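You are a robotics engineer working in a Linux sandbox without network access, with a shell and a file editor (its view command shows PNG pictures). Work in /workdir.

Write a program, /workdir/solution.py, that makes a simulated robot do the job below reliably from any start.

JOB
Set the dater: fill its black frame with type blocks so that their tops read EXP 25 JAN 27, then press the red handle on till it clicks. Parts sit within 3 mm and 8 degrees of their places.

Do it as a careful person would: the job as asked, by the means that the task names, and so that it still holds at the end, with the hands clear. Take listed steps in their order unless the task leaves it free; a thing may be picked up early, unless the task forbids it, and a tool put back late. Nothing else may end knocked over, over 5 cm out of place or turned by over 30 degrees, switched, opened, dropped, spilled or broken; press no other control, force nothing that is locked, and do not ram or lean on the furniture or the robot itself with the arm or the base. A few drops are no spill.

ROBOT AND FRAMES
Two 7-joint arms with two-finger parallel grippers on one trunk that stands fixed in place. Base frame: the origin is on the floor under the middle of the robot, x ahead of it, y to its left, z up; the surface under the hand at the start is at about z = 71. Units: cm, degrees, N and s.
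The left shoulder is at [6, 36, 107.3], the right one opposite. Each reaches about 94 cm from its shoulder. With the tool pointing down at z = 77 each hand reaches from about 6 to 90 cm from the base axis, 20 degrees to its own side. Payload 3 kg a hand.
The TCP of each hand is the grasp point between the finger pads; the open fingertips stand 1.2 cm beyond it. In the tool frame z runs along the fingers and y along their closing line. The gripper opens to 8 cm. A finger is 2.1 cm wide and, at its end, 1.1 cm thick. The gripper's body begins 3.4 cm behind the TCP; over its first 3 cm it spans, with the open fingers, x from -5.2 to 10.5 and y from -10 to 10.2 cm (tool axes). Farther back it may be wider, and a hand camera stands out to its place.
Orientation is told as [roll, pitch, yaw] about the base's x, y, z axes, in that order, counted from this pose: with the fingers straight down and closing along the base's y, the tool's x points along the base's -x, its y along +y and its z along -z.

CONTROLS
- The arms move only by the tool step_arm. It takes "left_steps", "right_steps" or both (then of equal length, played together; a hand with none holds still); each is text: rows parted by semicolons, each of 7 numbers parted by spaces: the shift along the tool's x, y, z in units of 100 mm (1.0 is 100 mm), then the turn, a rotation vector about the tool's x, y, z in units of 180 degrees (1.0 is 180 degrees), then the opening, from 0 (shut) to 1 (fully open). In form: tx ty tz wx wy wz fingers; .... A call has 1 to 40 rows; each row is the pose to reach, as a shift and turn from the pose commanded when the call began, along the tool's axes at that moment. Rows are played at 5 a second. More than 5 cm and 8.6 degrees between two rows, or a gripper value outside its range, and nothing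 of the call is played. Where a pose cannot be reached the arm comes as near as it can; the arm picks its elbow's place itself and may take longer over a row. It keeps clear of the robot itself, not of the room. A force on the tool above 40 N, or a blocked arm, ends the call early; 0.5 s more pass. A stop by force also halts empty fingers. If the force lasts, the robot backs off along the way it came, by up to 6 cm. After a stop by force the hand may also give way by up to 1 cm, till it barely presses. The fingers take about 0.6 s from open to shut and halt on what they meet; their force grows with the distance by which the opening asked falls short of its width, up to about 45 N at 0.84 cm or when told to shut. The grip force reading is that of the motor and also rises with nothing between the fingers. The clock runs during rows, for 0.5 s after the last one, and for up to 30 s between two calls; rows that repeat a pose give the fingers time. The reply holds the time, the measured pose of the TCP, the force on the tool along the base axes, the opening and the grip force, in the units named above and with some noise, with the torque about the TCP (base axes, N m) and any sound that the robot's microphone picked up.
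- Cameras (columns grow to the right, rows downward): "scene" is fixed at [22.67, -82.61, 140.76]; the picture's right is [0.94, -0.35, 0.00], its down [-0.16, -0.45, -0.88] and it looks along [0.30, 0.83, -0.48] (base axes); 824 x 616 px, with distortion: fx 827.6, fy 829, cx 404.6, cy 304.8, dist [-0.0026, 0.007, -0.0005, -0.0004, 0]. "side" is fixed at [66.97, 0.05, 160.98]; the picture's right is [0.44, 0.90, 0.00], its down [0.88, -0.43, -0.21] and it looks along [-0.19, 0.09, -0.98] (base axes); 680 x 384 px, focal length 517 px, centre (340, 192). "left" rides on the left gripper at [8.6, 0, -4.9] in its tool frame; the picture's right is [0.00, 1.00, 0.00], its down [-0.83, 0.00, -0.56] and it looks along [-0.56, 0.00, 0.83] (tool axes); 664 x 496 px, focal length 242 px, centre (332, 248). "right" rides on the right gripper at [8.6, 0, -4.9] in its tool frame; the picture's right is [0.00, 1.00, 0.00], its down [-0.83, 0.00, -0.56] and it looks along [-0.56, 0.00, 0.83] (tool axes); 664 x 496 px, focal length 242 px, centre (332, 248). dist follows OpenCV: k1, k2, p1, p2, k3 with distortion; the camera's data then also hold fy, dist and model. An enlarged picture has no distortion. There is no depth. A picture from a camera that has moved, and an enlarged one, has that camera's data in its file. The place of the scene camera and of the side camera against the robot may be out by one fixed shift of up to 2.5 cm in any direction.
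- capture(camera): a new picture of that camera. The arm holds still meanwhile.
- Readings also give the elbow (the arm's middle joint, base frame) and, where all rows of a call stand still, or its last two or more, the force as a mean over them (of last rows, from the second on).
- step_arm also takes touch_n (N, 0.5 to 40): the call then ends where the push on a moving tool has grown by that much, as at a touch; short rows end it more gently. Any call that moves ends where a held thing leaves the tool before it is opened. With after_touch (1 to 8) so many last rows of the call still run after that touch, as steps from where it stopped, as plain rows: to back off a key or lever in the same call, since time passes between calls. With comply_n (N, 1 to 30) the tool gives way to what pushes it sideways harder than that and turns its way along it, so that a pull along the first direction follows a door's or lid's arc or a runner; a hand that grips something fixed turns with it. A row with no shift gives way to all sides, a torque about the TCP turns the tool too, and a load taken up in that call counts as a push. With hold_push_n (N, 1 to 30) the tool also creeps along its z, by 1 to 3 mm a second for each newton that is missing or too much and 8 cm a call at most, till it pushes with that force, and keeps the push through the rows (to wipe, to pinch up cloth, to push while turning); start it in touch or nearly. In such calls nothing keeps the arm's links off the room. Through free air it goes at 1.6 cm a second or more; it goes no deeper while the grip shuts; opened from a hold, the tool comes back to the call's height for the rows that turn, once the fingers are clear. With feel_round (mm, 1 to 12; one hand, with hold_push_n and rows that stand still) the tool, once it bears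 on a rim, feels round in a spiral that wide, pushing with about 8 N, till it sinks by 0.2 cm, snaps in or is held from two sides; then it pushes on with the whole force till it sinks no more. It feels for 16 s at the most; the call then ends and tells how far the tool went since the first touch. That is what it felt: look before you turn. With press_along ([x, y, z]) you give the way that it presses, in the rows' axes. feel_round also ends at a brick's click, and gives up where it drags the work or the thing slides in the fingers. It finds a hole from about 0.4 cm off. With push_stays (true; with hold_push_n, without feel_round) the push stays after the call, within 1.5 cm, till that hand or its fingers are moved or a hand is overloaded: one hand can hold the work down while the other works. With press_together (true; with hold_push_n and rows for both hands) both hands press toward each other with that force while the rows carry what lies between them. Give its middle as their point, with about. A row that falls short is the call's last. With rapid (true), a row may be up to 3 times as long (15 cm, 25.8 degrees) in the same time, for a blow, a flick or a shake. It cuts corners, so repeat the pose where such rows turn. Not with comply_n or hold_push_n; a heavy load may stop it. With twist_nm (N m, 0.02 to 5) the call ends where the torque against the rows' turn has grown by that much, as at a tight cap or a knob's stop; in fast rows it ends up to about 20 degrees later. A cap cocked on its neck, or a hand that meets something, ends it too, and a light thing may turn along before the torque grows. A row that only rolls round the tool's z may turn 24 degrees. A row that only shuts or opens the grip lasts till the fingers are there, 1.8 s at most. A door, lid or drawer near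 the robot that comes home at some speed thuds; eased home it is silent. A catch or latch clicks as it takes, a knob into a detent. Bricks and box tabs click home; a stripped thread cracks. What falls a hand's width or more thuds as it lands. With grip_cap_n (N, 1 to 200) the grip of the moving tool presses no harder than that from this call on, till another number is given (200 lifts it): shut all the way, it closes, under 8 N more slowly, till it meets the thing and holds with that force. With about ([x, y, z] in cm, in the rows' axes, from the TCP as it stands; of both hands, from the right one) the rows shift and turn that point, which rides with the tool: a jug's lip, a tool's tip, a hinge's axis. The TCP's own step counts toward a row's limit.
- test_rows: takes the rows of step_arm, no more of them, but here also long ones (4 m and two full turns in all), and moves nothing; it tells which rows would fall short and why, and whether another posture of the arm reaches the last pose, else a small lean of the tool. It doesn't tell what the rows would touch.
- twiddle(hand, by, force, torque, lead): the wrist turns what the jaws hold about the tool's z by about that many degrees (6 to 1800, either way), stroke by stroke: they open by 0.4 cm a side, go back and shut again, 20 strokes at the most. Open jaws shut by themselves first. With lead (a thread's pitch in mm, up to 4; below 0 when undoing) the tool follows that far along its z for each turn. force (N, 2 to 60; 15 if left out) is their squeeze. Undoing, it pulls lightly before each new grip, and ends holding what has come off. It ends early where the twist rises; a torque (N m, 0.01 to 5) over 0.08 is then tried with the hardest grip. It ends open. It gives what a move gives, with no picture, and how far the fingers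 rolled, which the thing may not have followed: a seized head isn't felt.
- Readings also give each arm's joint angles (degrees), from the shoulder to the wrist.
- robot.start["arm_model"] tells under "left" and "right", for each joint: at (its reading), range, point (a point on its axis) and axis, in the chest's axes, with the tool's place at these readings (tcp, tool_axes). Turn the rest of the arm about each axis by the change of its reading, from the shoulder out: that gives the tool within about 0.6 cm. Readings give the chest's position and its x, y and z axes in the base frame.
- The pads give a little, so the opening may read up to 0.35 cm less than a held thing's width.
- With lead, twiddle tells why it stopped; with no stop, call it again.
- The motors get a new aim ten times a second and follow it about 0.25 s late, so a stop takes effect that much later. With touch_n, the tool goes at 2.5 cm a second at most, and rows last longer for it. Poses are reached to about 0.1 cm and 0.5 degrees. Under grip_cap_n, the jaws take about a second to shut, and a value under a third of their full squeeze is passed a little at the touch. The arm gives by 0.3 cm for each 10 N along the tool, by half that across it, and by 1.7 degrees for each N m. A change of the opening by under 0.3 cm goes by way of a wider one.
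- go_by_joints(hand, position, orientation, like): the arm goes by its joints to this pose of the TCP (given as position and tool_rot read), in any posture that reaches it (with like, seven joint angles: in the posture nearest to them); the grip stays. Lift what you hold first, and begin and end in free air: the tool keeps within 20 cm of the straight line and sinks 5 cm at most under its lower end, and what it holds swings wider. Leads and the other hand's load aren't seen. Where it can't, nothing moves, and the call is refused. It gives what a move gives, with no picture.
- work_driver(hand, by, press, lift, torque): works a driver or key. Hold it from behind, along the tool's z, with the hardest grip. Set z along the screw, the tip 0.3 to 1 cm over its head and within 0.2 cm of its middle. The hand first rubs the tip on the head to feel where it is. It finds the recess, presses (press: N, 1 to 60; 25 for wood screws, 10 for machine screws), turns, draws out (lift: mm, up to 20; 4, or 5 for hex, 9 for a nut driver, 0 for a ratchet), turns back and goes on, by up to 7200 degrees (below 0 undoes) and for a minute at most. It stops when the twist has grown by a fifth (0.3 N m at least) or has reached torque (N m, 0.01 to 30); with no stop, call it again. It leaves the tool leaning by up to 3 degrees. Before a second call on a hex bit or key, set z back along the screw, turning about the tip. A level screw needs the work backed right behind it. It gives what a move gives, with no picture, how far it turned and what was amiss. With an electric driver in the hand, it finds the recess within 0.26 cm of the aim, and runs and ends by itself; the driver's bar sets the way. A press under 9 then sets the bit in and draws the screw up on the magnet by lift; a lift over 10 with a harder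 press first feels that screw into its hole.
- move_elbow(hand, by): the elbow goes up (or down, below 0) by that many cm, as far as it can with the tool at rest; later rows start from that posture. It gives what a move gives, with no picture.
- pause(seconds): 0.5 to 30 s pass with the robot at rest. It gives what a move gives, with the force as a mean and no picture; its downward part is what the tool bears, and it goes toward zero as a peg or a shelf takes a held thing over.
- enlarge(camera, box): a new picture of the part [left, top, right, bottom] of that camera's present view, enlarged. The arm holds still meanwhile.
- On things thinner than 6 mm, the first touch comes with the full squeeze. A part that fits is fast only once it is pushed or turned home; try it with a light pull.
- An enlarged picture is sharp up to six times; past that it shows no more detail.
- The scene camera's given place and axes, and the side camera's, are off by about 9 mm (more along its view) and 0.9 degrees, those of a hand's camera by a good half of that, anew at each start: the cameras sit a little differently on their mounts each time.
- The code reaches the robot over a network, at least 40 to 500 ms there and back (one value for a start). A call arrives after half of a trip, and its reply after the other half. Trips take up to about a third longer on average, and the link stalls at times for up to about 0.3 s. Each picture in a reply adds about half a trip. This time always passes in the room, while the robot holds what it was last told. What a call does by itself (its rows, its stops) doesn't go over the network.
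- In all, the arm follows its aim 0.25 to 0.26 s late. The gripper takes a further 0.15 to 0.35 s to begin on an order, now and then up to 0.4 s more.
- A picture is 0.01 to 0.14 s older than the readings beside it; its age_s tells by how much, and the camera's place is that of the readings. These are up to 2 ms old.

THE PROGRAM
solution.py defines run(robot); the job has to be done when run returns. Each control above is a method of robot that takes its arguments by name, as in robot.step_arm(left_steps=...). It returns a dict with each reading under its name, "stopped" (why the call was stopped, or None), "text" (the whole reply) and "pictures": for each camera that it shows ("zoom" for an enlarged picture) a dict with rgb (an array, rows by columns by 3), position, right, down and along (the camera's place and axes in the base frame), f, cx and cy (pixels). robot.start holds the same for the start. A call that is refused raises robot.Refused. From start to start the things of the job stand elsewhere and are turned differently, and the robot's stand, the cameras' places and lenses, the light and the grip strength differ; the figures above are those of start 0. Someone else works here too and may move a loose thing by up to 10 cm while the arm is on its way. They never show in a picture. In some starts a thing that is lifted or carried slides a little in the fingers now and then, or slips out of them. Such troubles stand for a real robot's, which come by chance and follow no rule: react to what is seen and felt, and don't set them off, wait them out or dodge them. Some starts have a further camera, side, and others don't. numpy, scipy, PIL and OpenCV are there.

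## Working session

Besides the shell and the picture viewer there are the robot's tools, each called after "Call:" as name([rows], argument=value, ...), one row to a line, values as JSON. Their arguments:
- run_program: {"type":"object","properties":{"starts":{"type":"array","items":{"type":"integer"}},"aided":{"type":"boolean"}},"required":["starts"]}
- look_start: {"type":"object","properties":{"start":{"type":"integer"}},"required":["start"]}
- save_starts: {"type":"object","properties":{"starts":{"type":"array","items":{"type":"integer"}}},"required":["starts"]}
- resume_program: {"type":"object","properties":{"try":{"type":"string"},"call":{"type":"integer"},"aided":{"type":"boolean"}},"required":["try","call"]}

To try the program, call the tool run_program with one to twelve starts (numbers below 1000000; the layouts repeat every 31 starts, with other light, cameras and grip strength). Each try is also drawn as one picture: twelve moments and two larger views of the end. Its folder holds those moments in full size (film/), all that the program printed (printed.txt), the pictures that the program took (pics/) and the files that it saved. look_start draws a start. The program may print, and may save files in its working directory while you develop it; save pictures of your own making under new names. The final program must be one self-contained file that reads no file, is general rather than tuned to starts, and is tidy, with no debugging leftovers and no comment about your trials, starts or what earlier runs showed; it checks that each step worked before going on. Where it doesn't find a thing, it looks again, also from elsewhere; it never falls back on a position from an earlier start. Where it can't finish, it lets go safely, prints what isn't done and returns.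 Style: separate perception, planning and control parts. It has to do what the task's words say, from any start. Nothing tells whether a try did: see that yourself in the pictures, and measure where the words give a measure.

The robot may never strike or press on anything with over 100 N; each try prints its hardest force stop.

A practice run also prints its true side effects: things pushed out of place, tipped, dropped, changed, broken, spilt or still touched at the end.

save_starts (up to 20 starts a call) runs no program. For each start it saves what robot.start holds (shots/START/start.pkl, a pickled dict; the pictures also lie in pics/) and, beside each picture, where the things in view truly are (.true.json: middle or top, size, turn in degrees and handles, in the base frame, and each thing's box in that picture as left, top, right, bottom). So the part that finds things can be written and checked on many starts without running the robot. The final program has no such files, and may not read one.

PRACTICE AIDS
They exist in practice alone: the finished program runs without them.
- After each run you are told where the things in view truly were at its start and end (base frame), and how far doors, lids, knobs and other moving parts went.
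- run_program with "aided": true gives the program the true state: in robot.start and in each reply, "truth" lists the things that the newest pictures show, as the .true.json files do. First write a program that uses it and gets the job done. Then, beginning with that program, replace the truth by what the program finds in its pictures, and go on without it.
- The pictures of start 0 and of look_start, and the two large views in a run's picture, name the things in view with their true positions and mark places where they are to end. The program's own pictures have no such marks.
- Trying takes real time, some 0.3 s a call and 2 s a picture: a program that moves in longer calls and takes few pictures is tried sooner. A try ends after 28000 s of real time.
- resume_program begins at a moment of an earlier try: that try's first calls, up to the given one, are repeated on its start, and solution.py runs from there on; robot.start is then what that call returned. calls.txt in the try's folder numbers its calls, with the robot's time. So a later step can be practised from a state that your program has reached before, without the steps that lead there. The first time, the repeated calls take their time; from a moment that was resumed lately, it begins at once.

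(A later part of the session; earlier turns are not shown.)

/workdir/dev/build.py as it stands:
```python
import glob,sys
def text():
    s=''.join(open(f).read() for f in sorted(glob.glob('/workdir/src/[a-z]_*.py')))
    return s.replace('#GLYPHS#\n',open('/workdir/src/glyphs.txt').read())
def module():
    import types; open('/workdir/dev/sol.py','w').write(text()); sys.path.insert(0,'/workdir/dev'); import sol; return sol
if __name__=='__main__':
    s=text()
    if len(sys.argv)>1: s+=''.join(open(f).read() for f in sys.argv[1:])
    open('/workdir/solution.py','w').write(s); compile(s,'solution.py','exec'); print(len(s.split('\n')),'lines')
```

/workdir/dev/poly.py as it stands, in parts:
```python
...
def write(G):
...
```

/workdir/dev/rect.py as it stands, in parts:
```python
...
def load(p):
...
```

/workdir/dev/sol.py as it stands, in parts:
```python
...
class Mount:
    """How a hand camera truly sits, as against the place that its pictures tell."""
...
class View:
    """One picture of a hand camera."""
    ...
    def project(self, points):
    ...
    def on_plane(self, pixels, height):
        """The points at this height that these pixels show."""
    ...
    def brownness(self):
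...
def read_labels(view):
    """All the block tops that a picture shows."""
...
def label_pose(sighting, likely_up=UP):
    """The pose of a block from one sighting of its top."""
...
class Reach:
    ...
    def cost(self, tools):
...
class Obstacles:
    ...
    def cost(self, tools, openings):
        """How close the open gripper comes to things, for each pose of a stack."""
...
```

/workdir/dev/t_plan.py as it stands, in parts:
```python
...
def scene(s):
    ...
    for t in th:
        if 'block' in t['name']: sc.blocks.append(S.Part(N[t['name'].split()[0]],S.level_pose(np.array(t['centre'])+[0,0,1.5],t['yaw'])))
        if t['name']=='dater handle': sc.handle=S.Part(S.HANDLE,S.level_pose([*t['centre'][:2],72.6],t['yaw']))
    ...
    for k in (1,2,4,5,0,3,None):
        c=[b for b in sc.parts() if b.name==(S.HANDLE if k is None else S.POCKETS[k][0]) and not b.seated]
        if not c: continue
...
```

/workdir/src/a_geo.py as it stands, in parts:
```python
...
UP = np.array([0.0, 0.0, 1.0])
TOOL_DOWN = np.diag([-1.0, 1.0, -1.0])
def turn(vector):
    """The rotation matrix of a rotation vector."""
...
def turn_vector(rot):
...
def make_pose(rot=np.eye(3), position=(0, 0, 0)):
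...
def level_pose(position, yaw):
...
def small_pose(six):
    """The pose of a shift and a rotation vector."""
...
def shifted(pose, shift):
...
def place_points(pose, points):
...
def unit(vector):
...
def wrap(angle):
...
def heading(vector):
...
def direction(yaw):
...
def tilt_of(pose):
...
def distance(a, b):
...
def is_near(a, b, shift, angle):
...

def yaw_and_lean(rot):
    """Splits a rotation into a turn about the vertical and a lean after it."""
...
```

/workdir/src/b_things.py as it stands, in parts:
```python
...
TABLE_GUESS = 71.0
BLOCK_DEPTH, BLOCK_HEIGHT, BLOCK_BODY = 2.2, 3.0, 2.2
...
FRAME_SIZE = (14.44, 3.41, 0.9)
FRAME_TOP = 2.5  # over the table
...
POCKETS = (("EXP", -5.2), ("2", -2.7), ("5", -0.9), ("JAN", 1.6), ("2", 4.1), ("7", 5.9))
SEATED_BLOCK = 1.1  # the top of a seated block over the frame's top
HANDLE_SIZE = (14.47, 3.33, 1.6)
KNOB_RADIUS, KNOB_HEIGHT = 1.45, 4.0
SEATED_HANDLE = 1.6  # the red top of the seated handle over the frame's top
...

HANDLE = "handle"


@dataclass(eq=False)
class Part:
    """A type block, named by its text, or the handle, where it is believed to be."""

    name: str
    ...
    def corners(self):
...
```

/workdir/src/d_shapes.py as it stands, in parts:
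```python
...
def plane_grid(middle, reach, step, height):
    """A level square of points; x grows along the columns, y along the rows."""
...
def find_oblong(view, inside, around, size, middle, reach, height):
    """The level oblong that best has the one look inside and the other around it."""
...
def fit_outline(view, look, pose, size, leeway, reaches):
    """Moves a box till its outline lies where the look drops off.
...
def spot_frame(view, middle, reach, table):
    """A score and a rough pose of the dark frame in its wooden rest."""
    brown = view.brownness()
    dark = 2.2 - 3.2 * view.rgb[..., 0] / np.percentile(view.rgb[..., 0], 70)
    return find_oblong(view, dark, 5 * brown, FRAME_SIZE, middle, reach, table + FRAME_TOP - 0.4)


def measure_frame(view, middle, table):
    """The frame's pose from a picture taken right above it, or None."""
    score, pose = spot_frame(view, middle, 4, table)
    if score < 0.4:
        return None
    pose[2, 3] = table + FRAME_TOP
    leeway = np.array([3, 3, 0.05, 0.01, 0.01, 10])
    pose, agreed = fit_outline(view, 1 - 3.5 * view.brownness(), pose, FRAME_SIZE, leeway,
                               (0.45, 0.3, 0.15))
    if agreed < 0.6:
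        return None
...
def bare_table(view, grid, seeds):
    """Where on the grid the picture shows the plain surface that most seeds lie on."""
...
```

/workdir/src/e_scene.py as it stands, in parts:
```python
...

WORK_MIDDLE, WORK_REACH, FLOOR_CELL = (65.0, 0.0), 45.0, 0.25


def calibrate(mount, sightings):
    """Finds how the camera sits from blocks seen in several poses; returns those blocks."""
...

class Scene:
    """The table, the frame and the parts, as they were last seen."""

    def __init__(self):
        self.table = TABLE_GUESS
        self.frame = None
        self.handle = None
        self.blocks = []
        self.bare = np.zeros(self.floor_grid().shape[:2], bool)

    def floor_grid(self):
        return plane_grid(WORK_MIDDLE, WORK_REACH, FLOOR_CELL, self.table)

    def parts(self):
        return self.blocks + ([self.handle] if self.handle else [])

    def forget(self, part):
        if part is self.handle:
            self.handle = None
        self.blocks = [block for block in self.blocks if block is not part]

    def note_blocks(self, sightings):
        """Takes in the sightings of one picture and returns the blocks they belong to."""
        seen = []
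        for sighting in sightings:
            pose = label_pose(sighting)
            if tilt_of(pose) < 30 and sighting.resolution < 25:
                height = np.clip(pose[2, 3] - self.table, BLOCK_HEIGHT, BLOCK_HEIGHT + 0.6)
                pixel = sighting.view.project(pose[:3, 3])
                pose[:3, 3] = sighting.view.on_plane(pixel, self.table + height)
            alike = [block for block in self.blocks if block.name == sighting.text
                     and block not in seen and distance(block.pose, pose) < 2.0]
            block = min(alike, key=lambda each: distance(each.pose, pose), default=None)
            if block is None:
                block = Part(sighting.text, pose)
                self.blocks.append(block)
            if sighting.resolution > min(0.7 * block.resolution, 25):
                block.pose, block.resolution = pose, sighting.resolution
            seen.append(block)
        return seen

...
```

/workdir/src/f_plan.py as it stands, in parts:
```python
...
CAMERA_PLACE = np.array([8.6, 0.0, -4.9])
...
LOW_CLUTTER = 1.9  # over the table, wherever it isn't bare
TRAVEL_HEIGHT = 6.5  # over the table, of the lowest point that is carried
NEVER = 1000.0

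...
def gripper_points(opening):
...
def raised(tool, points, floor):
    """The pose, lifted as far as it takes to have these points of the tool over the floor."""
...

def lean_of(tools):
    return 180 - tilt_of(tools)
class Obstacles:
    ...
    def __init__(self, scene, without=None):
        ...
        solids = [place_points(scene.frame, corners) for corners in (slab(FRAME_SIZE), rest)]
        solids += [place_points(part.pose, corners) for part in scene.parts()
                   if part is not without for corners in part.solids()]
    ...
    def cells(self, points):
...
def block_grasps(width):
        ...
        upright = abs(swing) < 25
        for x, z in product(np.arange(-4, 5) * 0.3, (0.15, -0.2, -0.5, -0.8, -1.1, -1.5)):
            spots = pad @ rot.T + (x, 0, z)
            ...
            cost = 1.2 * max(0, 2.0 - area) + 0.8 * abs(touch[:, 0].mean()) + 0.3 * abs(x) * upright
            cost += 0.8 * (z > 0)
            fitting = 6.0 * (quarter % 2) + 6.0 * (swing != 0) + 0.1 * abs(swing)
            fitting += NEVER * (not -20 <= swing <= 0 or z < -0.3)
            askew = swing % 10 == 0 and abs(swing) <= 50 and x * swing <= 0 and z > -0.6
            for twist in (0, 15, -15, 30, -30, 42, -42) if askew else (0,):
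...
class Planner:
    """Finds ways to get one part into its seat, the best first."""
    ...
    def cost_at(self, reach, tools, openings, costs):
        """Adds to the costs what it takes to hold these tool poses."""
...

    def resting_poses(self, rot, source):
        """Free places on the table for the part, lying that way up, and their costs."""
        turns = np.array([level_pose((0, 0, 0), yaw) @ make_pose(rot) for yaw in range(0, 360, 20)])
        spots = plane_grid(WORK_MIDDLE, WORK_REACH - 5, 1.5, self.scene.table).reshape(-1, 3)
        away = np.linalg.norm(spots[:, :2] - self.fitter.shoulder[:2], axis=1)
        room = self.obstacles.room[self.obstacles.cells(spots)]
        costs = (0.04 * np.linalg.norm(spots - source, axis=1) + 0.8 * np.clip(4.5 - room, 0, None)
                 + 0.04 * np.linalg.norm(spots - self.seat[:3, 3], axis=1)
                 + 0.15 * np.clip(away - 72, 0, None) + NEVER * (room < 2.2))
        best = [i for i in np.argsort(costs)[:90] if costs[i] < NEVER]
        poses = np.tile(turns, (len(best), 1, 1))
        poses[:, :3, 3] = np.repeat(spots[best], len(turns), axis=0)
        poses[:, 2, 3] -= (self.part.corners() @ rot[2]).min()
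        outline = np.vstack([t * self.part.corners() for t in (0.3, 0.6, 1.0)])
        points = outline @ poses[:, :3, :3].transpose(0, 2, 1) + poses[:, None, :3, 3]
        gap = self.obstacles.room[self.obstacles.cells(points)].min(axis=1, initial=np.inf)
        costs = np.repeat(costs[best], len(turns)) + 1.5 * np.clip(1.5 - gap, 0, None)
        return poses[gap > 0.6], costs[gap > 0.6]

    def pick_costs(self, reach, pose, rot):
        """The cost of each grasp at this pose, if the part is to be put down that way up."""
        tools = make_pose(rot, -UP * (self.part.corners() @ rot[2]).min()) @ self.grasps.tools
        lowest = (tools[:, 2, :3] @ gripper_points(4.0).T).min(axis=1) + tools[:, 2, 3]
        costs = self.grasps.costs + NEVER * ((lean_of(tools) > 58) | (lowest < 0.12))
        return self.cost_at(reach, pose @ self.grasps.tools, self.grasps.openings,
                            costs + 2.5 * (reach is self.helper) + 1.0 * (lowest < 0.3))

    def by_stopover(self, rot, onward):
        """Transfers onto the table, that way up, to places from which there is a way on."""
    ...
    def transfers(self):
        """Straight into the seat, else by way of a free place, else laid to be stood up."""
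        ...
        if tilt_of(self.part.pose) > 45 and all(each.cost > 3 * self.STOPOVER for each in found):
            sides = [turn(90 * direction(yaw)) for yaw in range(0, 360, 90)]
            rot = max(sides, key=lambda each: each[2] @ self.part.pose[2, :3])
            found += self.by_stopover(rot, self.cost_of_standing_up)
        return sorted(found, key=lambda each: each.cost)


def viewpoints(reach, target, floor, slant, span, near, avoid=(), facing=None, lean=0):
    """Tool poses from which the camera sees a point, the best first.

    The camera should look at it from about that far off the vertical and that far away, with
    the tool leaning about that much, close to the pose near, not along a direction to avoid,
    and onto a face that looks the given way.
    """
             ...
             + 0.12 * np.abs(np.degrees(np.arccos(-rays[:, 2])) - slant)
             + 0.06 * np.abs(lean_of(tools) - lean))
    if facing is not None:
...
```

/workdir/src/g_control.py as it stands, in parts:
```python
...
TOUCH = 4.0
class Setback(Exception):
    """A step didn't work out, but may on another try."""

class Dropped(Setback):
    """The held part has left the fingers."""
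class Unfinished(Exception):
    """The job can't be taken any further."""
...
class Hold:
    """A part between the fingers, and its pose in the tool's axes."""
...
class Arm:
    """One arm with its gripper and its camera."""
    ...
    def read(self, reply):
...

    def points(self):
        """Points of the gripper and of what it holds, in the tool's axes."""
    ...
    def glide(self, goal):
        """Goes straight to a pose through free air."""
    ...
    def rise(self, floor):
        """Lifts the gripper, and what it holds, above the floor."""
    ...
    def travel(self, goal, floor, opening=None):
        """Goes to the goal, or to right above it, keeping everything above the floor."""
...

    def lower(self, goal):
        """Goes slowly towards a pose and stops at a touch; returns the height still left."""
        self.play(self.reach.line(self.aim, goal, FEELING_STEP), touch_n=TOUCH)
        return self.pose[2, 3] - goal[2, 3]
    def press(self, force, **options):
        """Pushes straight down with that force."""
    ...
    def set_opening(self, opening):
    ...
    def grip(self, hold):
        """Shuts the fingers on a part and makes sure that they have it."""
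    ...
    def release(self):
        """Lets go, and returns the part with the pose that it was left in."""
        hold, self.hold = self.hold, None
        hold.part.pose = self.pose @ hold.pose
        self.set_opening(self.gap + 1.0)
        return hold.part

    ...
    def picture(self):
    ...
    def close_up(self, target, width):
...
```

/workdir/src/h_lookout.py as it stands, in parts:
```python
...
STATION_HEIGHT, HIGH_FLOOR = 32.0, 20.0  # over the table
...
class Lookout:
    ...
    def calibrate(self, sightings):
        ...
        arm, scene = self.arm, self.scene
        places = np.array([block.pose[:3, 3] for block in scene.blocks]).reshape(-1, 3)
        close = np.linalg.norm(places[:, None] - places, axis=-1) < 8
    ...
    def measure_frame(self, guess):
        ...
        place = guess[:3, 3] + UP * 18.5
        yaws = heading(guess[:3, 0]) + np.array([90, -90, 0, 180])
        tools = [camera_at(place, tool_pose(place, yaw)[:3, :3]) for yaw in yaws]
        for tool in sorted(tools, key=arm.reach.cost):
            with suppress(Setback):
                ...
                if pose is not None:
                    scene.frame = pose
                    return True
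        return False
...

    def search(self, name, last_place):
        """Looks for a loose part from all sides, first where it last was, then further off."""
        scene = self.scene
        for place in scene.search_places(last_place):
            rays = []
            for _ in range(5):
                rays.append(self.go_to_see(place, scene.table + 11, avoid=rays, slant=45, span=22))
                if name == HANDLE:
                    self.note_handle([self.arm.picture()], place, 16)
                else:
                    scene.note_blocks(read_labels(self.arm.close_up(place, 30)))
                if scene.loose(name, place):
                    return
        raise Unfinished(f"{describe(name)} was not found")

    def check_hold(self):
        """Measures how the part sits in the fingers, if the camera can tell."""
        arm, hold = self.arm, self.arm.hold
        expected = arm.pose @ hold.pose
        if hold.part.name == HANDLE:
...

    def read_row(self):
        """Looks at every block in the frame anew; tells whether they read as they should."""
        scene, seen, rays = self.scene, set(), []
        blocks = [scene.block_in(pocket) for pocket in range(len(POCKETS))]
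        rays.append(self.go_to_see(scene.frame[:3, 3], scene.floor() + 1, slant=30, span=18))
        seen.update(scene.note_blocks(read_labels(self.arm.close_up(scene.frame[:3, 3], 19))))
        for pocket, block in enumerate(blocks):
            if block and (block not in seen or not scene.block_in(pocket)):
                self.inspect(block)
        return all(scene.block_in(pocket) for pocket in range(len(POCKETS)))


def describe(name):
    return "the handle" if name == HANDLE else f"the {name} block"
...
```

```bash
cd /workdir; cat > dev/ed.py <<'E'
def sub(f,a,b,n=1):
    f='/workdir/src/'+f; s=open(f).read(); assert a in s,(f,a); open(f,'w').write(s.replace(a,b,n))
def between(f,a,b,new):
    f='/workdir/src/'+f; s=open(f).read(); i=s.index(a); j=s.index(b,i+1) if b else len(s); open(f,'w').write(s[:i]+new+s[j:])
E
python3 - <<'E'
import sys; sys.path.insert(0,'dev'); from ed import *
between('e_scene.py','class Scene:',None,'''class Scene:
    """The table, the frame and the parts that are not in a hand, as they were last seen."""

    def __init__(self):
        self.table = TABLE_GUESS
        self.frame = None
        self.parts = []
        self.bare = np.zeros(self.floor_grid().shape[:2], bool)

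    def floor_grid(self):
        return plane_grid(WORK_MIDDLE, WORK_REACH, FLOOR_CELL, self.table)

    def named(self, name):
        return [part for part in self.parts if part.name == name]

    def forget(self, part):
        self.parts = [other for other in self.parts if other is not part]

    def note_table(self, blocks):
        """Starts anew from well measured blocks; the lowest of them stand on the table."""
        self.parts = list(blocks)
        feet = np.array([block.pose[2, 3] - BLOCK_HEIGHT for block in blocks
                         if tilt_of(block.pose) < 10] or [self.table])
        self.table = np.median(feet[feet < np.percentile(feet, 20) + 0.2])

    def note_blocks(self, sightings):
        """Takes in the sightings of one picture and returns the blocks they belong to."""
        seen = []
        for sighting in sightings:
            pose = label_pose(sighting)
            if tilt_of(pose) < 30 and sighting.resolution < CLOSE_LOOK:
                height = np.clip(pose[2, 3] - self.table, BLOCK_HEIGHT, BLOCK_HEIGHT + 0.6)
                pixel = sighting.view.project(pose[:3, 3])
                pose[:3, 3] = sighting.view.on_plane(pixel, self.table + height)
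            alike = [block for block in self.named(sighting.text)
                     if block not in seen and distance(block.pose, pose) < 2.5]
            block = min(alike, key=lambda each: distance(each.pose, pose), default=None)
            if block is None:
                block = Part(sighting.text, pose)
                self.parts.append(block)
            if sighting.resolution > min(0.7 * block.resolution, CLOSE_LOOK):
                block.pose, block.resolution = pose, sighting.resolution
            seen.append(block)
        return seen

    def note_handle(self, pose, resolution):
        if not self.named(HANDLE):
            self.parts.append(Part(HANDLE, pose))
        handle, = self.named(HANDLE)
        handle.pose, handle.resolution = same_way_round(pose, handle.pose), resolution

    def note_bare_table(self, views):
        grid = self.floor_grid()
        seeds = np.zeros_like(self.bare)
        for pose in [part.pose for part in self.parts] + [self.frame]:
            seeds |= np.linalg.norm(grid[..., :2] - pose[:2, 3], axis=-1) < 6
        self.bare = np.zeros_like(seeds)
        for view in views:
            self.bare |= bare_table(view, grid, seeds)

    def note_clutter(self, place):
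        self.bare &= np.linalg.norm((self.floor_grid() - place)[..., :2], axis=-1) > 3

    def seat(self, pocket):
        """The pose that the block of this pocket is to end in; with no pocket, the handle."""
        if pocket is None:
            return self.frame @ make_pose(position=(0, 0, SEATED_HANDLE))
        return self.frame @ make_pose(position=(POCKETS[pocket][1], 0, SEATED_BLOCK))

    def seated(self, pocket):
        """The right part for this seat, if it sits in it."""
        seat = self.seat(pocket)
        for part in self.named(name_for(pocket)):
            pose = same_way_round(part.pose, seat) if pocket is None else part.pose
            if is_near(pose, seat, 0.28, 6):
                return part
        return None

    def loose(self, pocket):
        """The nearest part that belongs in this seat and is not in a seat yet."""
        placed = [self.seated(each) for each in range(len(POCKETS))]
        return min((part for part in self.named(name_for(pocket)) if part not in placed),
                   key=lambda part: distance(part.pose, self.seat(pocket)), default=None)

    def floor(self, held=None):
        """The height that a hand, and what it holds, travels above."""
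        tops = [place_points(part.pose, part.corners())[:, 2].max() for part in self.parts]
        if held is None or held.name != HANDLE:
            tops.append(self.table + HANDLE_SIZE[2] + KNOB_HEIGHT)
        return max(tops + [self.table + FRAME_TOP + SEATED_BLOCK]) + HEADROOM

    def search_places(self, first):
        """Places among the things of the job, in the order in which to search them."""
        things = np.array([pose[:3, 3] for pose in [self.frame] + [p.pose for p in self.parts]])
        first = np.r_[(things.mean(axis=0) if first is None else first)[:2], self.table + 2]
        places = plane_grid(first, 52, 13, self.table + 2).reshape(-1, 3)
        places = [place for place in places if np.allclose(place, first)
                  or np.linalg.norm(things - place, axis=1).min() < 15]
        return sorted(places, key=lambda place: np.linalg.norm(place - first))
''')
sub('e_scene.py','= (65.0, 0.0), 45.0, 0.25\n','= (65.0, 0.0), 45.0, 0.25\nCLOSE_LOOK = 25.0  # pixels to the cm\nHEADROOM = 1.0\n')
sub('b_things.py','HANDLE = "handle"\n','''HANDLE = "handle"


def name_for(pocket):
    """The name of the part for a pocket; with no pocket, the handle."""
    return HANDLE if pocket is None else POCKETS[pocket][0]
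''')
sub('a_geo.py','def yaw_and_lean(','''def same_way_round(pose, like):
    """The pose, turned end for end if that makes it more like the other one."""
    return pose if pose[:3, 0] @ like[:3, 0] >= 0 else pose @ level_pose((0, 0, 0), 180)


def yaw_and_lean(''')
sub('d_shapes.py','''    score, pose = spot_frame(view, middle, 4, table)
    if score < 0.4:
        return None
    pose[2, 3] = table + FRAME_TOP
    leeway = np.array([3, 3, 0.05, 0.01, 0.01, 10])
    pose, agreed = fit_outline(view, 1 - 3.5 * view.brownness(), pose, FRAME_SIZE, leeway,
                               (0.45, 0.3, 0.15))
''','''    brown = view.brownness()
    score, pose = find_oblong(view, 1 - 5 * brown, 5 * brown, FRAME_SIZE, middle, 4,
                              table + FRAME_TOP)
    if score < 0.4:
        return None
    leeway = np.array([3, 3, 0.05, 0.01, 0.01, 10])
    pose, agreed = fit_outline(view, 1 - 3.5 * brown, pose, FRAME_SIZE, leeway, (0.45, 0.3, 0.15))
''')
sub('f_plan.py','TRAVEL_HEIGHT = 6.5  # over the table, of the lowest point that is carried\n','')
sub('f_plan.py','for part in scene.parts()','for part in scene.parts')
sub('f_plan.py','def lean_of(','''def approach(tool, points, floor):
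    """The pose over the floor from which the fingers come down on both sides of a part."""
    way = UP - tool[2, 1] * tool[:3, 1]
    return shifted(tool, way / way[2] * distance(raised(tool, points, floor), tool))


def camera_at(place, rot):
    """The pose of the tool, turned that way, that has its camera at a place."""
    return make_pose(rot, place - rot @ CAMERA_PLACE)


def lean_of(''')
sub('f_plan.py','(0.15, -0.2, -0.5,','(0.4, 0.15, -0.2, -0.5,')
sub('f_plan.py','cost += 0.8 * (z > 0)','cost += 0.8 * (z > 0) + 2.0 * (z > 0.3)')
sub('f_plan.py','and z > -0.6','and -0.6 < z < 0.3')
between('f_plan.py','    def resting_poses(','    def pick_costs(','''    def resting_poses(self, rot, source):
        """Free places on the table for the part, lying that way up, and their costs."""
        turns = np.array([level_pose((0, 0, 0), yaw) @ make_pose(rot) for yaw in range(0, 360, 20)])
        spots = plane_grid(WORK_MIDDLE, WORK_REACH - 5, 1.5, self.scene.table).reshape(-1, 3)
        away = np.linalg.norm(spots[:, :2] - self.fitter.shoulder[:2], axis=1)
        room = self.obstacles.room[self.obstacles.cells(spots)]
        costs = (0.04 * np.linalg.norm(spots - source, axis=1) + 0.8 * np.clip(4.5 - room, 0, None)
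                 + 0.04 * np.linalg.norm(spots - self.seat[:3, 3], axis=1)
                 + 0.15 * np.clip(away - 72, 0, None) + NEVER * (room < 2.2))
        best = [i for i in np.argsort(costs)[:90] if costs[i] < NEVER]
        poses = np.tile(turns, (len(best), 1, 1))
        poses[:, :3, 3] = np.repeat(spots[best], len(turns), axis=0)
        poses[:, 2, 3] -= (self.part.corners() @ rot[2]).min()
        outline = np.vstack([t * self.part.corners() for t in (0.3, 0.6, 1.0)])
        points = outline @ poses[:, :3, :3].transpose(0, 2, 1) + poses[:, None, :3, 3]
        gap = self.obstacles.room[self.obstacles.cells(points)].min(axis=1, initial=np.inf)
        costs = np.repeat(costs[best], len(turns)) + 1.5 * np.clip(1.5 - gap, 0, None)
        return poses[gap > 0.6], costs[gap > 0.6]

    def place_aside(self, reach, grasp, opening):
        """The tool pose in which to put the held part down on a free place, or None."""
        pose = self.part.pose
        rests, costs = self.resting_poses(nearest_way_up(pose), pose[:3, 3])
        costs += 0.3 * (3 - np.sum(rests[:, :3, :3] * pose[:3, :3], axis=(1, 2)))
        costs = self.cost_at(reach, rests @ grasp, np.full(len(rests), opening), costs)
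        return rests[costs.argmin()] @ grasp if np.any(costs < NEVER) else None

''')
sub('f_plan.py','''            sides = [turn(90 * direction(yaw)) for yaw in range(0, 360, 90)]
            rot = max(sides, key=lambda each: each[2] @ self.part.pose[2, :3])
            found += self.by_stopover(rot, self.cost_of_standing_up)
''','''            found += self.by_stopover(nearest_way_up(self.part.pose), self.cost_of_standing_up)
''')
sub('f_plan.py','@dataclass\nclass Transfer:','''def nearest_way_up(pose):
    """The rotation that lays a part on the face that is lowest in this pose."""
    ways = [np.eye(3)] + [turn(90 * direction(yaw)) for yaw in range(0, 360, 90)]
    return max(ways, key=lambda rot: rot[2] @ pose[2, :3])


def set_square(tool, part, held, table):
    """The tool pose, changed as little as will set the held part flat on the table."""
    pose = tool @ held
    up = pose[:3, :3] @ nearest_way_up(pose)[2]
    rot = turn(unit(np.cross(up, UP)) * np.degrees(np.arccos(min(up[2], 1.0))))
    pose = make_pose(rot @ pose[:3, :3], pose[:3, 3])
    pose[2, 3] += table - place_points(pose, part.corners())[:, 2].min()
    return pose @ np.linalg.inv(held)


@dataclass
class Transfer:''')
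sub('f_plan.py','def viewpoints(reach, target, floor, slant, span, near, avoid=(), facing=None, lean=0):','def viewpoints(reach, target, floor, near, slant, span, avoid=(), facing=None):')
sub('f_plan.py','''    The camera should look at it from about that far off the vertical and that far away, with
    the tool leaning about that much, close to the pose near, not along a direction to avoid,
    and onto a face that looks the given way.''','''    The tool should be turned much as in the pose near. The camera should look from about
    that far off the vertical (slant) and that far away (span), not along a direction to
    avoid, and onto a face that looks the given way.''')
sub('f_plan.py','0.06 * np.abs(lean_of(tools) - lean))','0.06 * lean_of(tools))')
sub('g_control.py','class Dropped(Setback):','class Dropped(Exception):')
sub('h_lookout.py','''        places = np.array([block.pose[:3, 3] for block in scene.blocks]).reshape(-1, 3)''','''        places = np.reshape([part.pose[:3, 3] for part in scene.parts if part.name != HANDLE],
                            (-1, 3))''')
sub('h_lookout.py','''                    scene.frame = pose
''','''                    scene.frame = pose if scene.frame is None else same_way_round(pose, scene.frame)
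''')
between('h_lookout.py','    def search(','    def check_hold(','''    def search(self, name, last_place):
        """Looks for a part from all sides, first where it last was, then further off."""
        scene, known = self.scene, len(self.scene.named(name))
        for place in scene.search_places(last_place):
            rays = []
            for _ in range(5):
                rays.append(self.go_to_see(place, scene.table + 11, avoid=rays, slant=45, span=22))
                if name == HANDLE:
                    self.note_handle([self.arm.picture()], place, 16)
                else:
                    scene.note_blocks(read_labels(self.arm.close_up(place, 30)))
                if len(scene.named(name)) > known:
                    return
        raise Unfinished(f"{describe(name)} was not found")

''')
between('h_lookout.py','    def read_row(','def describe(','''    def read_row(self):
        """Looks at every block in the frame anew; tells whether they read as they should."""
        scene, middle = self.scene, self.scene.frame[:3, 3]
        blocks = [scene.seated(pocket) for pocket in range(len(POCKETS))]
        self.go_to_see(middle, scene.floor() + 1, slant=30, span=18)
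        seen = scene.note_blocks(read_labels(self.arm.close_up(middle, 19)))
        for pocket, block in enumerate(blocks):
            if block and not (block in seen and scene.seated(pocket)):
                self.inspect(block)
        return all(scene.seated(pocket) for pocket in range(len(POCKETS)))


''')
E
cat > src/i_job.py <<'E'

# ======================================================================================
# The job
# ======================================================================================

FILLING_ORDER = (1, 2, 4, 5, 0, 3)
TRIES = 14
HOVER = 3.4  # over its seat, where a part is lined up
ENTERED = 0.75  # over its seat, from where a block slides home by itself


class Job:
    def __init__(self, robot):
        self.scene = Scene()
        self.arms = [Arm(robot, "left"), Arm(robot, "right")]
        self.lookout = Lookout(self.scene, self.arms)
        self.fitter, self.helper = self.arms
        self.shunned = []  # grips that did not work
        self.clicked = False

    @property
    def arm(self):
        return self.lookout.arm

    def do(self):
        self.lookout.first_survey()
        self.fitter, self.helper = sorted(
            self.arms, key=lambda arm: np.linalg.norm(arm.reach.shoulder - self.scene.frame[:3, 3]))
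        for _ in range(3):
            for pocket in FILLING_ORDER:
                self.bring(pocket)
            if self.lookout.read_row():
                self.bring(None)
                return
        raise Unfinished("the blocks do not stay in their places")

    def is_home(self, pocket):
        return self.scene.seated(pocket) is not None and (pocket is not None or self.clicked)

    def bring(self, pocket):
        """Gets the right part into a seat, trying anew after every setback."""
        name, last_place, trouble = name_for(pocket), None, "it does not stay in its place"
        self.shunned = []
        for _ in range(TRIES):
            if self.is_home(pocket):
                return
            part = self.scene.loose(pocket)
            try:
                if part is None:
                    self.lookout.search(name, last_place)
                else:
                    last_place = part.pose[:3, 3]
                    self.move(part, pocket)
            except Dropped as setback:
                last_place, trouble = self.arm.pose[:3, 3], setback
                self.lookout.search(name, last_place)
            except Setback as setback:
                last_place, trouble = self.arm.pose[:3, 3], setback
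                self.free_hand()
        if not self.is_home(pocket):
            raise Unfinished(f"{describe(name)} could not be fitted: {trouble}")

    def planner(self, part, pocket):
        return Planner(self.scene, part, self.scene.seat(pocket), self.fitter.reach,
                       self.helper.reach)

    def plan(self, part, pocket):
        """The best transfer for this part that hasn't failed before."""
        for mapped in (False, True):
            best = next((each for each in self.planner(part, pocket).transfers() if not any(
                is_near(part.pose @ each.grasp, tool, 1.0, 12) for tool in self.shunned)), None)
            if best and (best.final or mapped):
                return best
            if not mapped:
                self.lookout.map_table()
        raise Unfinished(f"there is no way to get hold of {describe(part.name)}")

    def move(self, part, pocket):
        """One pick and place that brings the part into its seat or nearer to that."""
        if not self.lookout.inspect(part) or self.is_home(pocket):
            return
        transfer = self.plan(part, pocket)
        arm = self.fitter if transfer.reach is self.fitter.reach else self.helper
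        self.lookout.take(arm, part.pose[:3, 3])
        if not self.pick(part, transfer):
            return
        if transfer.final:
            self.fit(transfer.goal, pocket)
        else:
            self.put_down(transfer.goal @ transfer.grasp)
        arm.rise(self.scene.floor())
        self.lookout.confirm(part)
        self.lookout.take(self.fitter, part.pose[:3, 3])

    def pick(self, part, transfer):
        """Takes the part up, unless it is no longer where it was planned for."""
        arm, scene, planned = self.arm, self.scene, part.pose
        self.shunned.append(planned @ transfer.grasp)
        arm.travel(planned @ transfer.grasp, scene.floor(), transfer.opening)
        if not (self.lookout.confirm(part) and is_near(part.pose, planned, 0.6, 8)):
            self.shunned.pop()
            return False
        tool = part.pose @ transfer.grasp
        arm.travel(approach(tool, arm.points(), scene.floor()), scene.floor())
        if arm.lower(tool) > 0.3:
            raise Setback("the fingers met something on their way down")
        arm.grip(Hold(part, np.linalg.inv(transfer.grasp), transfer.width))
        self.shunned.pop()
        scene.forget(part)
        return True

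    def carry(self, tool):
        self.arm.travel(tool, self.scene.floor(self.arm.hold.part))

    def let_go(self):
        self.scene.parts.append(self.arm.release())

    def fit(self, seat, pocket):
        """Sets the held part into its seat and lets go of it."""
        arm, scene = self.arm, self.scene
        offset = np.linalg.inv(scene.frame) @ seat
        for attempt in range(4):
            if attempt == 2 and not self.lookout.measure_frame(scene.frame):
                self.lookout.find_frame([])
            seat = scene.frame @ offset
            hover = shifted(seat @ np.linalg.inv(arm.hold.pose), UP * HOVER)
            self.carry(hover)
            arm.lower(hover)
            self.lookout.check_hold()
            tool = seat @ np.linalg.inv(arm.hold.pose)
            if scene.frame[2, 3] - place_points(tool, gripper_points(arm.gap))[:, 2].min() > ENTERED:
                raise Setback("the part sits too deep in the fingers")
            arm.glide(shifted(tool, UP * HOVER))
            arm.lower(shifted(tool, -0.4 * UP))
            if self.press_handle(seat) if pocket is None else self.sink_block(seat):
                self.let_go()
                return
        raise Setback("it does not go in")

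    def height_over(self, seat):
        return self.arm.held_pose()[2, 3] - seat[2, 3]

    def sink_block(self, seat):
        """Feels for the pocket if the block bears on its rim; tells whether it is in."""
        if self.height_over(seat) > ENTERED:
            self.arm.press(6, feel_round=3)
        self.lookout.check_hold()
        return is_near(self.arm.held_pose(), seat, ENTERED + 0.1, 8)

    def press_handle(self, seat):
        """Presses the handle till it clicks; tells whether it is on."""
        arm = self.arm
        if not arm.clicked and self.height_over(seat) > 0.3:
            arm.press(8, feel_round=3)
        if not arm.clicked and self.height_over(seat) < 0.7:
            arm.press(22)
        self.clicked = arm.clicked or abs(self.height_over(seat)) < 0.2
        return self.clicked

    def put_down(self, tool):
        """Sets the held part down on the table and lets go of it."""
        arm = self.arm
        self.carry(tool)
        self.lookout.check_hold()
        tool = set_square(tool, arm.hold.part, arm.hold.pose, self.scene.table)
        self.carry(tool)
        if arm.lower(shifted(tool, -0.6 * UP)) > 1.2:
            self.scene.note_clutter(arm.pose[:3, 3])
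            raise Setback("the place on the table is not free")
        self.let_go()

    def free_hand(self):
        """Puts down what the hand holds, on a free place if it can, and lifts it clear."""
        arm = self.arm
        for last_try in (False, False, True):
            if arm.hold is None:
                break
            arm.hold.part.pose = arm.held_pose()
            tool = self.planner(arm.hold.part, None).place_aside(
                arm.reach, np.linalg.inv(arm.hold.pose), arm.gap + 1.0)
            with suppress(Setback, Dropped):
                if tool is None or last_try:
                    arm.lower(shifted(arm.aim, UP * (self.scene.table - arm.aim[2, 3])), False)
                    self.let_go()
                else:
                    self.put_down(tool)
        arm.rise(self.scene.floor())

    def withdraw(self):
        self.free_hand()
        self.arm.rise(self.scene.table + HIGH_FLOOR)

    def left_undone(self):
        empty = [text for pocket, (text, _) in enumerate(POCKETS)
                 if self.scene.frame is None or not self.scene.seated(pocket)]
        return [f"setting the {text} block" for text in empty] + ["pressing the handle on"]


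def run(robot):
    job = Job(robot)
    try:
        job.do()
        print("The dater reads EXP 25 JAN 27 and its handle is on.")
    except (Unfinished, Setback, robot.Refused) as reason:
        print(f"Stopped because {reason}. Not done: {', '.join(job.left_undone())}.")
    job.withdraw()
E
python3 - <<'E'
import sys; sys.path.insert(0,'dev'); from ed import *
sub('g_control.py','    def points(self):','''    def held_pose(self):
        return self.pose @ self.hold.pose

    def points(self):''')
sub('g_control.py','''    def lower(self, goal):''','''    def lower(self, goal, tested=True):''')
sub('g_control.py','FEELING_STEP), touch_n=TOUCH)','FEELING_STEP), tested, touch_n=TOUCH)')
sub('g_control.py','''        hold, self.hold = self.hold, None
        hold.part.pose = self.pose @ hold.pose
        self.set_opening(self.gap + 1.0)
        return hold.part''','''        part = self.hold.part
        part.pose, part.resolution, self.hold = self.held_pose(), 0.0, None
        self.set_opening(self.gap + 1.0)
        return part''')
sub('h_lookout.py','expected = arm.pose @ hold.pose','expected = arm.held_pose()')
sub('h_lookout.py','    def search(','''    def confirm(self, part):
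        return self.glance(part) or self.inspect(part)

    def search(''')
E
cat > dev/hooks.py <<'E'


# ---------------- development hooks ----------------
import pickle as _pk, time as _tm, traceback as _tb
np.set_printoptions(precision=2, suppress=True, linewidth=200)
_OUT = open('log.txt', 'w'); _ST = {'t': 0, 'truth': [], 'n': 0}; _PICS = []
_N = {'exp': 'EXP', 'two': '2', 'five': '5', 'jan': 'JAN', 'seven': '7', 'one': '1', 'jun': 'JUN', 'three': '3'}
def _log(*a): print('%6.1f' % _ST['t'], *a, file=_OUT, flush=True)
def _p(T): return '[%.2f %.2f %.2f | %.1f t%.1f]' % (*T[:3, 3], yaw_and_lean(T[:3, :3])[0], tilt_of(T))
def _tp(T): return '[%.2f %.2f %.2f | %.1f l%.1f]' % (*T[:3, 3], yaw_and_lean(T[:3, :3] @ TOOL_DOWN)[0], lean_of(T))
def _true(name, pose):
    c = pose[:3, 3] + pose[:3, 2] * (1.2 if name == HANDLE else -1.5)
    T = [t for t in _ST['truth'] if (t['name'] == 'dater handle' if name == HANDLE else _N.get(t['name'].split()[0]) == name)]
    if not T: return ''
    t = min(T, key=lambda t: np.linalg.norm(c - t['centre']))
    return ' err%s yaw%.1f tilt %s' % (c - t['centre'], wrap(heading(pose[:3, 0]) - t['yaw']), t['tilt'])
class _Robot:
    def __init__(s, r): s.r = r; s.start = r.start; s.Refused = r.Refused
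    def __getattr__(s, k):
        def f(**kw):
            r = getattr(s.r, k)(**kw); _ST['n'] += 1
            _ST['t'] = r.get('time', _ST['t'])
            if k in ('capture', 'enlarge'):
                _ST['truth'] = r.get('truth') or []; _ST['pic'] = _ST['n']
            if k == 'test_rows' and 'every row is in reach' not in r['text']: _log('   TEST', r['text'][:300].replace('\n', ' / '))
            if k == 'step_arm':
                ex = [l[:110] for l in r['text'].split('\n') if l and not l.startswith(('left', 'right', 'chest', 'time'))]
                h = 'left' if 'left_steps' in kw else 'right'
                if ex or 'hold_push_n' in kw: _log('   #%d' % _ST['n'], {a: b for a, b in kw.items() if 'steps' not in a and a != 'press_along'}, r[h + '_position'], r[h + '_wrist_force'], r[h + '_finger_gap'], ex)
            return r
        return f
def _wrap(cls, name, before=None, after=None):
    old = getattr(cls, name)
    def new(self, *a, **k):
        if before: _log(before(self, *a, **k))
        try: r = old(self, *a, **k)
        except (Setback, Dropped, Unfinished) as e:
            if not hasattr(e, 'said'): e.said = 1; _log('!!', type(e).__name__, e, 'in', name)
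            raise
        if after: _log(after(self, r, *a, **k))
        return r
    setattr(cls, name, new)
_wrap(Arm, 'play'); _wrap(Arm, 'travel'); _wrap(Arm, 'glide'); _wrap(Job, 'pick'); _wrap(Job, 'fit'); _wrap(Job, 'put_down')
_wrap(Arm, 'grip', after=lambda s, r, h: '  grip %s gap %.2f at %s' % (h.part.name, s.gap, _tp(s.pose)))
_wrap(Lookout, 'calibrate', after=lambda s, r, *a: 'calibrated %s doubt %.3f mount %s %s z %s' % (s.arm.side, s.arm.mount.doubt, s.arm.mount.error[:3, 3], turn_vector(s.arm.mount.error[:3, :3]), np.array([b.pose[2, 3] for b in r])))
_wrap(Lookout, 'first_survey', after=lambda s, r: 'table %.2f frame %s\n' % (s.scene.table, _p(s.scene.frame)) + '\n'.join('       %s %s res %.0f' % (b.name, _p(b.pose), b.resolution) for b in s.scene.parts))
_wrap(Lookout, 'glance', after=lambda s, r, p: '  glance#%d %s %s %s res %.0f%s' % (_ST['pic'], p.name, 'seen' if r else 'MISSED', _p(p.pose), p.resolution, _true(p.name, p.pose)))
_wrap(Lookout, 'search', before=lambda s, n, p: '!! search %s near %s' % (n, p), after=lambda s, r, n, p: '   found#%d %s' % (_ST['pic'], [_p(b.pose) for b in s.scene.named(n)]))
_wrap(Lookout, 'measure_frame', after=lambda s, r, g: 'measure_frame#%d %s %s' % (_ST['pic'], r, r and _p(s.scene.frame)))
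_wrap(Lookout, 'read_row', after=lambda s, r: 'row %s %s' % (r, [np.round((np.linalg.inv(s.scene.seat(k)) @ s.scene.seated(k).pose)[:3, 3], 2).tolist() for k in range(6) if s.scene.seated(k)]))
_ch = Lookout.check_hold
def _check(s):
    h = s.arm.hold; old = h.pose; _ch(s); d = h.pose @ np.linalg.inv(old)
    _log('  hold#%d' % _ST['pic'], 'MISSED' if h.pose is old else 'moved %s %s' % (h.pose[:3, 3] - old[:3, 3], turn_vector(d[:3, :3]).round(1)), _p(s.arm.held_pose()), _true(h.part.name, s.arm.held_pose()))
Lookout.check_hold = _check
_wrap(Job, 'bring', before=lambda s, k: '== %s %s' % (name_for(k), k))
_wrap(Job, 'plan', after=lambda s, r, p, k: '  plan %s cost %.1f %s open %.1f tool %s grasp %s goal %s' % ('final' if r.final else 'STOPOVER', r.cost, 'fitter' if r.reach is s.fitter.reach else 'HELPER', r.opening, _tp(p.pose @ r.grasp), r.grasp[:3, 3], _p(r.goal)))
_wrap(Job, 'sink_block', before=lambda s, seat: '  touch at %s' % (np.linalg.inv(seat) @ s.arm.held_pose())[:3, 3], after=lambda s, r, seat: '  in %s %s' % (r if r else 'NO!!', (np.linalg.inv(seat) @ s.arm.held_pose())[:3, 3]))
_wrap(Job, 'press_handle', before=lambda s, seat: '  touch at %s' % (np.linalg.inv(seat) @ s.arm.held_pose())[:3, 3], after=lambda s, r, seat: '  on %s heard %s %s' % (r if r else 'NO!!', s.arm.clicked, (np.linalg.inv(seat) @ s.arm.held_pose())[:3, 3]))
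_run = run
def run(robot):
    t0 = _tm.time()
    try: _run(_Robot(robot))
    except Exception: _log('!! CRASH', _tb.format_exc()); raise
    _log('end calls', _ST['n'], 'real %.0f cpu %.0f' % (_tm.time() - t0, _tm.process_time()))
E
sed -i 's/sc.blocks.append/sc.parts.append/; s/sc.handle=S.Part(S.HANDLE,S.level_pose(\[\*t\[.centre.\]\[:2\],72.6\],t\[.yaw.\]))/sc.parts.append(S.Part(S.HANDLE,S.level_pose([*t["centre"][:2],72.6],t["yaw"])))/; s/sc.parts()/sc.parts/; s/not b.seated/not getattr(b,"seated",0)/' dev/t_plan.py
python3 dev/build.py dev/hooks.py && python3 -m pyflakes solution.py 2>&1 | head; python3 dev/t_plan.py 0 2 10; python3 dev/t_shapes.py 2>&1 | cut -c1-200 | grep frame
```

```text
1810 lines
python3.13: No module named pyflakes
0 9s 2 0.0/0 | 5 2.2/0 | 2 0.0/0 | 7 0.9/0 | EXP 0.0/0 | JAN 0.0/0 | handle 0.0/0
2 3s 2 10.4/20 | 5 2.2/0 | 2 2.2/0 | 7 1.8/0 | EXP 0.8/0 | JAN* 21.6/50 | JAN 2.1/0 | handle 1.4/5
10 5s 2*R 13.4/0 | 2 1.0/0 | 5* 13.4/25 | 5 1.5/0 | 2 10.4/19 | 7 2.9/0 | EXP 0.6/0 | JAN 3.8/0 | handle 7.5/30
   frame [ 0.04 -0.02  2.45  0.05][ 0.04 -0.02  2.44  0.05] 1.0   handle 0.69 (array([  0.31,  -0.03,   1.41, 179.82]), np.float64(0.9))
   frame [-0.02 -0.04  2.49 -0.01][-0.02 -0.04  2.49 -0.01] 1.0   handle 0.61 (array([   0.06,   -0.04,    1.61, -179.92]), np.float64(0.3))
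   frame [-0.   -0.05  2.49  0.  ][-0.   -0.05  2.49  0.  ] 1.0   handle 0.65 (array([   0.01,   -0.05,    1.63, -179.57]), np.float64(0.5))
   frame [-0.02  0.02  2.49  0.01][-0.02  0.02  2.49  0.01] 1.0   handle 0.60 (array([ 0.03,  0.  ,  1.62, -0.13]), np.float64(0.1))
   frame [ 0.05 -0.02  2.46 -0.05][ 0.05 -0.02  2.46 -0.05] 1.0   handle 0.61 (array([  0.01,  -0.02,   1.61, 179.74]), np.float64(0.9))
   frame None   handle 0.63 (array([0.01, 0.01, 1.63, 0.44]), np.float64(0.3))
   frame [0.   0.01 2.47 0.07][0.   0.01 2.46 0.07] 1.0   handle 0.63 (array([ -0.04,  -0.04,   1.65, 179.82]), np.float64(0.3))
   frame [0.01 0.03 2.47 0.01][0.01 0.03 2.47 0.01] 1.0   handle 0.67 (array([ 0.18, -0.05,  1.5 , -0.73]), np.float64(1.0))
```

```bash
cd /workdir; cat > dev/t_fr.py <<'E'
import sys,pickle,time; sys.path.insert(0,'/workdir/dev'); import build; S=build.module(); import numpy as np, cv2
np.set_printoptions(precision=2,suppress=True)
M,P=pickle.load(open('dev/ba.pkl','rb')); ims=[]
for s in M:
    L,th=pickle.load(open(f'runs/014_start{s}/log.pkl','rb')); m=S.Mount(); m.error=S.small_pose(M[s])
    f=[t for t in th if t['name']=='dater frame'][0]
    for x in L:
        if x[0]=='frame':
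            v=S.View(x[1],m); b=v.brownness()
            sc,T=S.find_oblong(v,1-5*b,5*b,S.FRAME_SIZE,f['centre'],4,73.45); sc2,T2=S.spot_frame(v,f['centre'],4,70.95)
            print(s,round(sc,2),T[:2,3]-f['centre'][:2],S.heading(T[:3,0]),round(sc2,2),T2[:2,3]-f['centre'][:2],S.heading(T2[:3,0]))
            ims.append(cv2.resize(np.uint8(v.rgb),(400,300)))
cv2.imwrite('dev/t1.png',np.vstack([np.hstack(ims[:4]),np.hstack(ims[4:])])[:,:,::-1])
E
python3 dev/t_fr.py
```

```text
0 0.62 [-0.1 -0.1] 45.00000000000001 0.68 [-0.1 -0.1] 45.00000000000001
2 0.57 [-0.1 -0.1] 45.00000000000001 0.59 [-0.1 -0.1] 45.00000000000001
7 0.59 [-0.1 -0.1] 45.00000000000001 0.54 [-0.1 -0.1] 45.00000000000001
9 0.57 [-0.1 -0.1] 45.00000000000001 0.48 [-0.1  0.2] 45.00000000000001
10 0.58 [-0.1 -0.1] 45.00000000000001 0.71 [-0.1 -0.1] 45.00000000000001
11 0.37 [-0.1 -0.1] 45.00000000000001 0.54 [-0.1 -0.1] 45.00000000000001
15 0.57 [-0.1 -0.1] 45.00000000000001 0.72 [-0.1 -0.1] 45.00000000000001
20 0.51 [-0.1  0.2] 45.00000000000001 0.6 [0.2 0.2] 45.00000000000001
```

View /workdir/dev/t1.png

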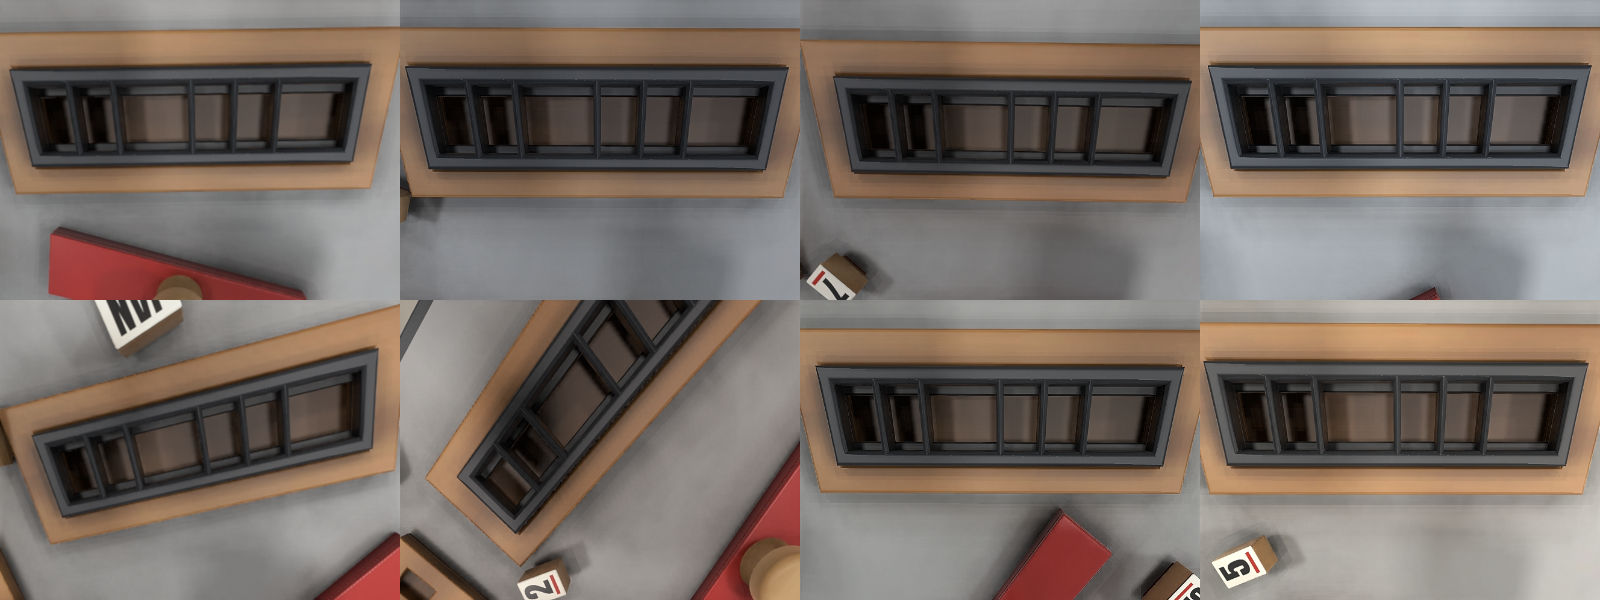

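```bash
cd /workdir; python3 - <<'E'
import sys; sys.path.insert(0,'dev'); from ed import *
sub('d_shapes.py','    if score < 0.4:\n        return None\n    leeway','    if score < 0.25:\n        return None\n    leeway')
sub('h_lookout.py','np.array([90, -90, 0, 180])','np.array([90, -90, 60, -60, 120, -120])')
sub('h_lookout.py','for tool in sorted(tools, key=arm.reach.cost):','for tool in sorted(tools, key=lambda each: arm.reach.cost(each) > 1):')
E
python3 dev/build.py dev/hooks.py
```

```text
1810 lines
```

Call:
run_program(starts=[0], aided=true)

```text
start 0: the program ran to its end; ended at 392 s after 260 calls; force stops 0; side effects: none; picture: runs/015_start0/film.png
truly, at the start (base frame, cm): exp type block middle [54.8, -1.1, 72.9], turned -135.0 degrees; two type block middle [62.5, -5.2, 72.5], turned -114.0 degrees; five type block middle [57.2, 15.6, 72.5], turned -51.0 degrees; jan type block middle [74.8, 5.1, 72.5], turned -69.0 degrees; two type block middle [61.8, -11.3, 72.5], turned -4.0 degrees; seven type block middle [79.4, 10.1, 72.5], turned -134.0 degrees; dater handle middle [74.9, 15.1, 73.8], turned -151.0 degrees; kitchen scale tare button middle [65.0, -17.6, 72.9], slid to -0.0 (shut 0.0, open 0.2); kitchen scale middle [75.0, -19.8, 71.9], turned -135.0 degrees; one type block middle [53.0, 5.7, 72.9], turned -135.0 degrees; dater frame middle [69.6, 21.6, 72.8], turned -135.0 degrees; jun type block middle [58.9, 3.1, 72.9], turned -135.0 degrees; three type block middle [51.1, -4.8, 72.9], turned -135.0 degrees; order card middle [83.8, -8.1, 71.0], turned -47.0 degrees; ink pad middle [86.6, -37.1, 71.8], turned -135.0 degrees; card offcut middle [91.2, -17.7, 71.0], turned -115.0 degrees
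truly, at the end (base frame, cm): exp type block middle [73.3, 25.2, 73.1], turned -135.0 degrees; two type block middle [71.5, 23.5, 73.1], turned -135.0 degrees; five type block middle [70.3, 22.2, 73.1], turned -135.0 degrees; jan type block middle [68.5, 20.4, 73.1], turned -135.0 degrees; two type block middle [66.7, 18.7, 73.1], turned -135.0 degrees; seven type block middle [65.4, 17.4, 73.1], turned -135.0 degrees; dater handle middle [69.6, 21.6, 76.3], turned -135.0 degrees; dater frame middle [69.6, 21.6, 72.8], turned -135.0 degrees; jun type block middle [58.9, 3.1, 72.9], turned -135.0 degrees; marker cap middle [85.6, 7.8, 72.0], turned 134.0 degrees; black marker pen middle [82.0, 4.5, 71.9], turned 135.0 degrees; one type block middle [53.0, 5.7, 72.9], turned -135.0 degrees; three type block middle [51.1, -4.8, 72.9], turned -135.0 degrees; order card middle [83.8, -8.1, 71.0], turned -47.0 degrees; kitchen scale tare button middle [65.0, -17.6, 72.9], slid to -0.0 (shut 0.0, open 0.2)
truly, parts that move: kitchen scale tare button slides from 0 (shut) to 2 (open) mm: -0 at the start, -0 to -0 on the way, -0 at the end; right front corner flap tab turns from 0 (shut) to 60 (open) degrees: 0 at the start, 0 to 0 on the way, 0 at the end; top cabinet drawer slides from 0 (shut) to 455 (open) mm: 0 at the start, 0 to 0 on the way, 0 at the end; right front corner flap turns from 0 (shut) to 90 (open) degrees: 0 at the start, 0 to 0 on the way, 0 at the end; right front corner flap turns from 0 (shut) to 90 (open) degrees: 0 at the start, 0 to 0 on the way, 0 at the end; right front corner flap turns from 0 (shut) to 90 (open) degrees: 0 at the start, 0 to 0 on the way, 0 at the end
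solution.py:1150: RuntimeWarning: invalid value encountered in arccos
  + 0.12 * np.abs(np.degrees(np.arccos(-rays[:, 2])) - slant)
The dater reads EXP 25 JAN 27 and its handle is on.
```

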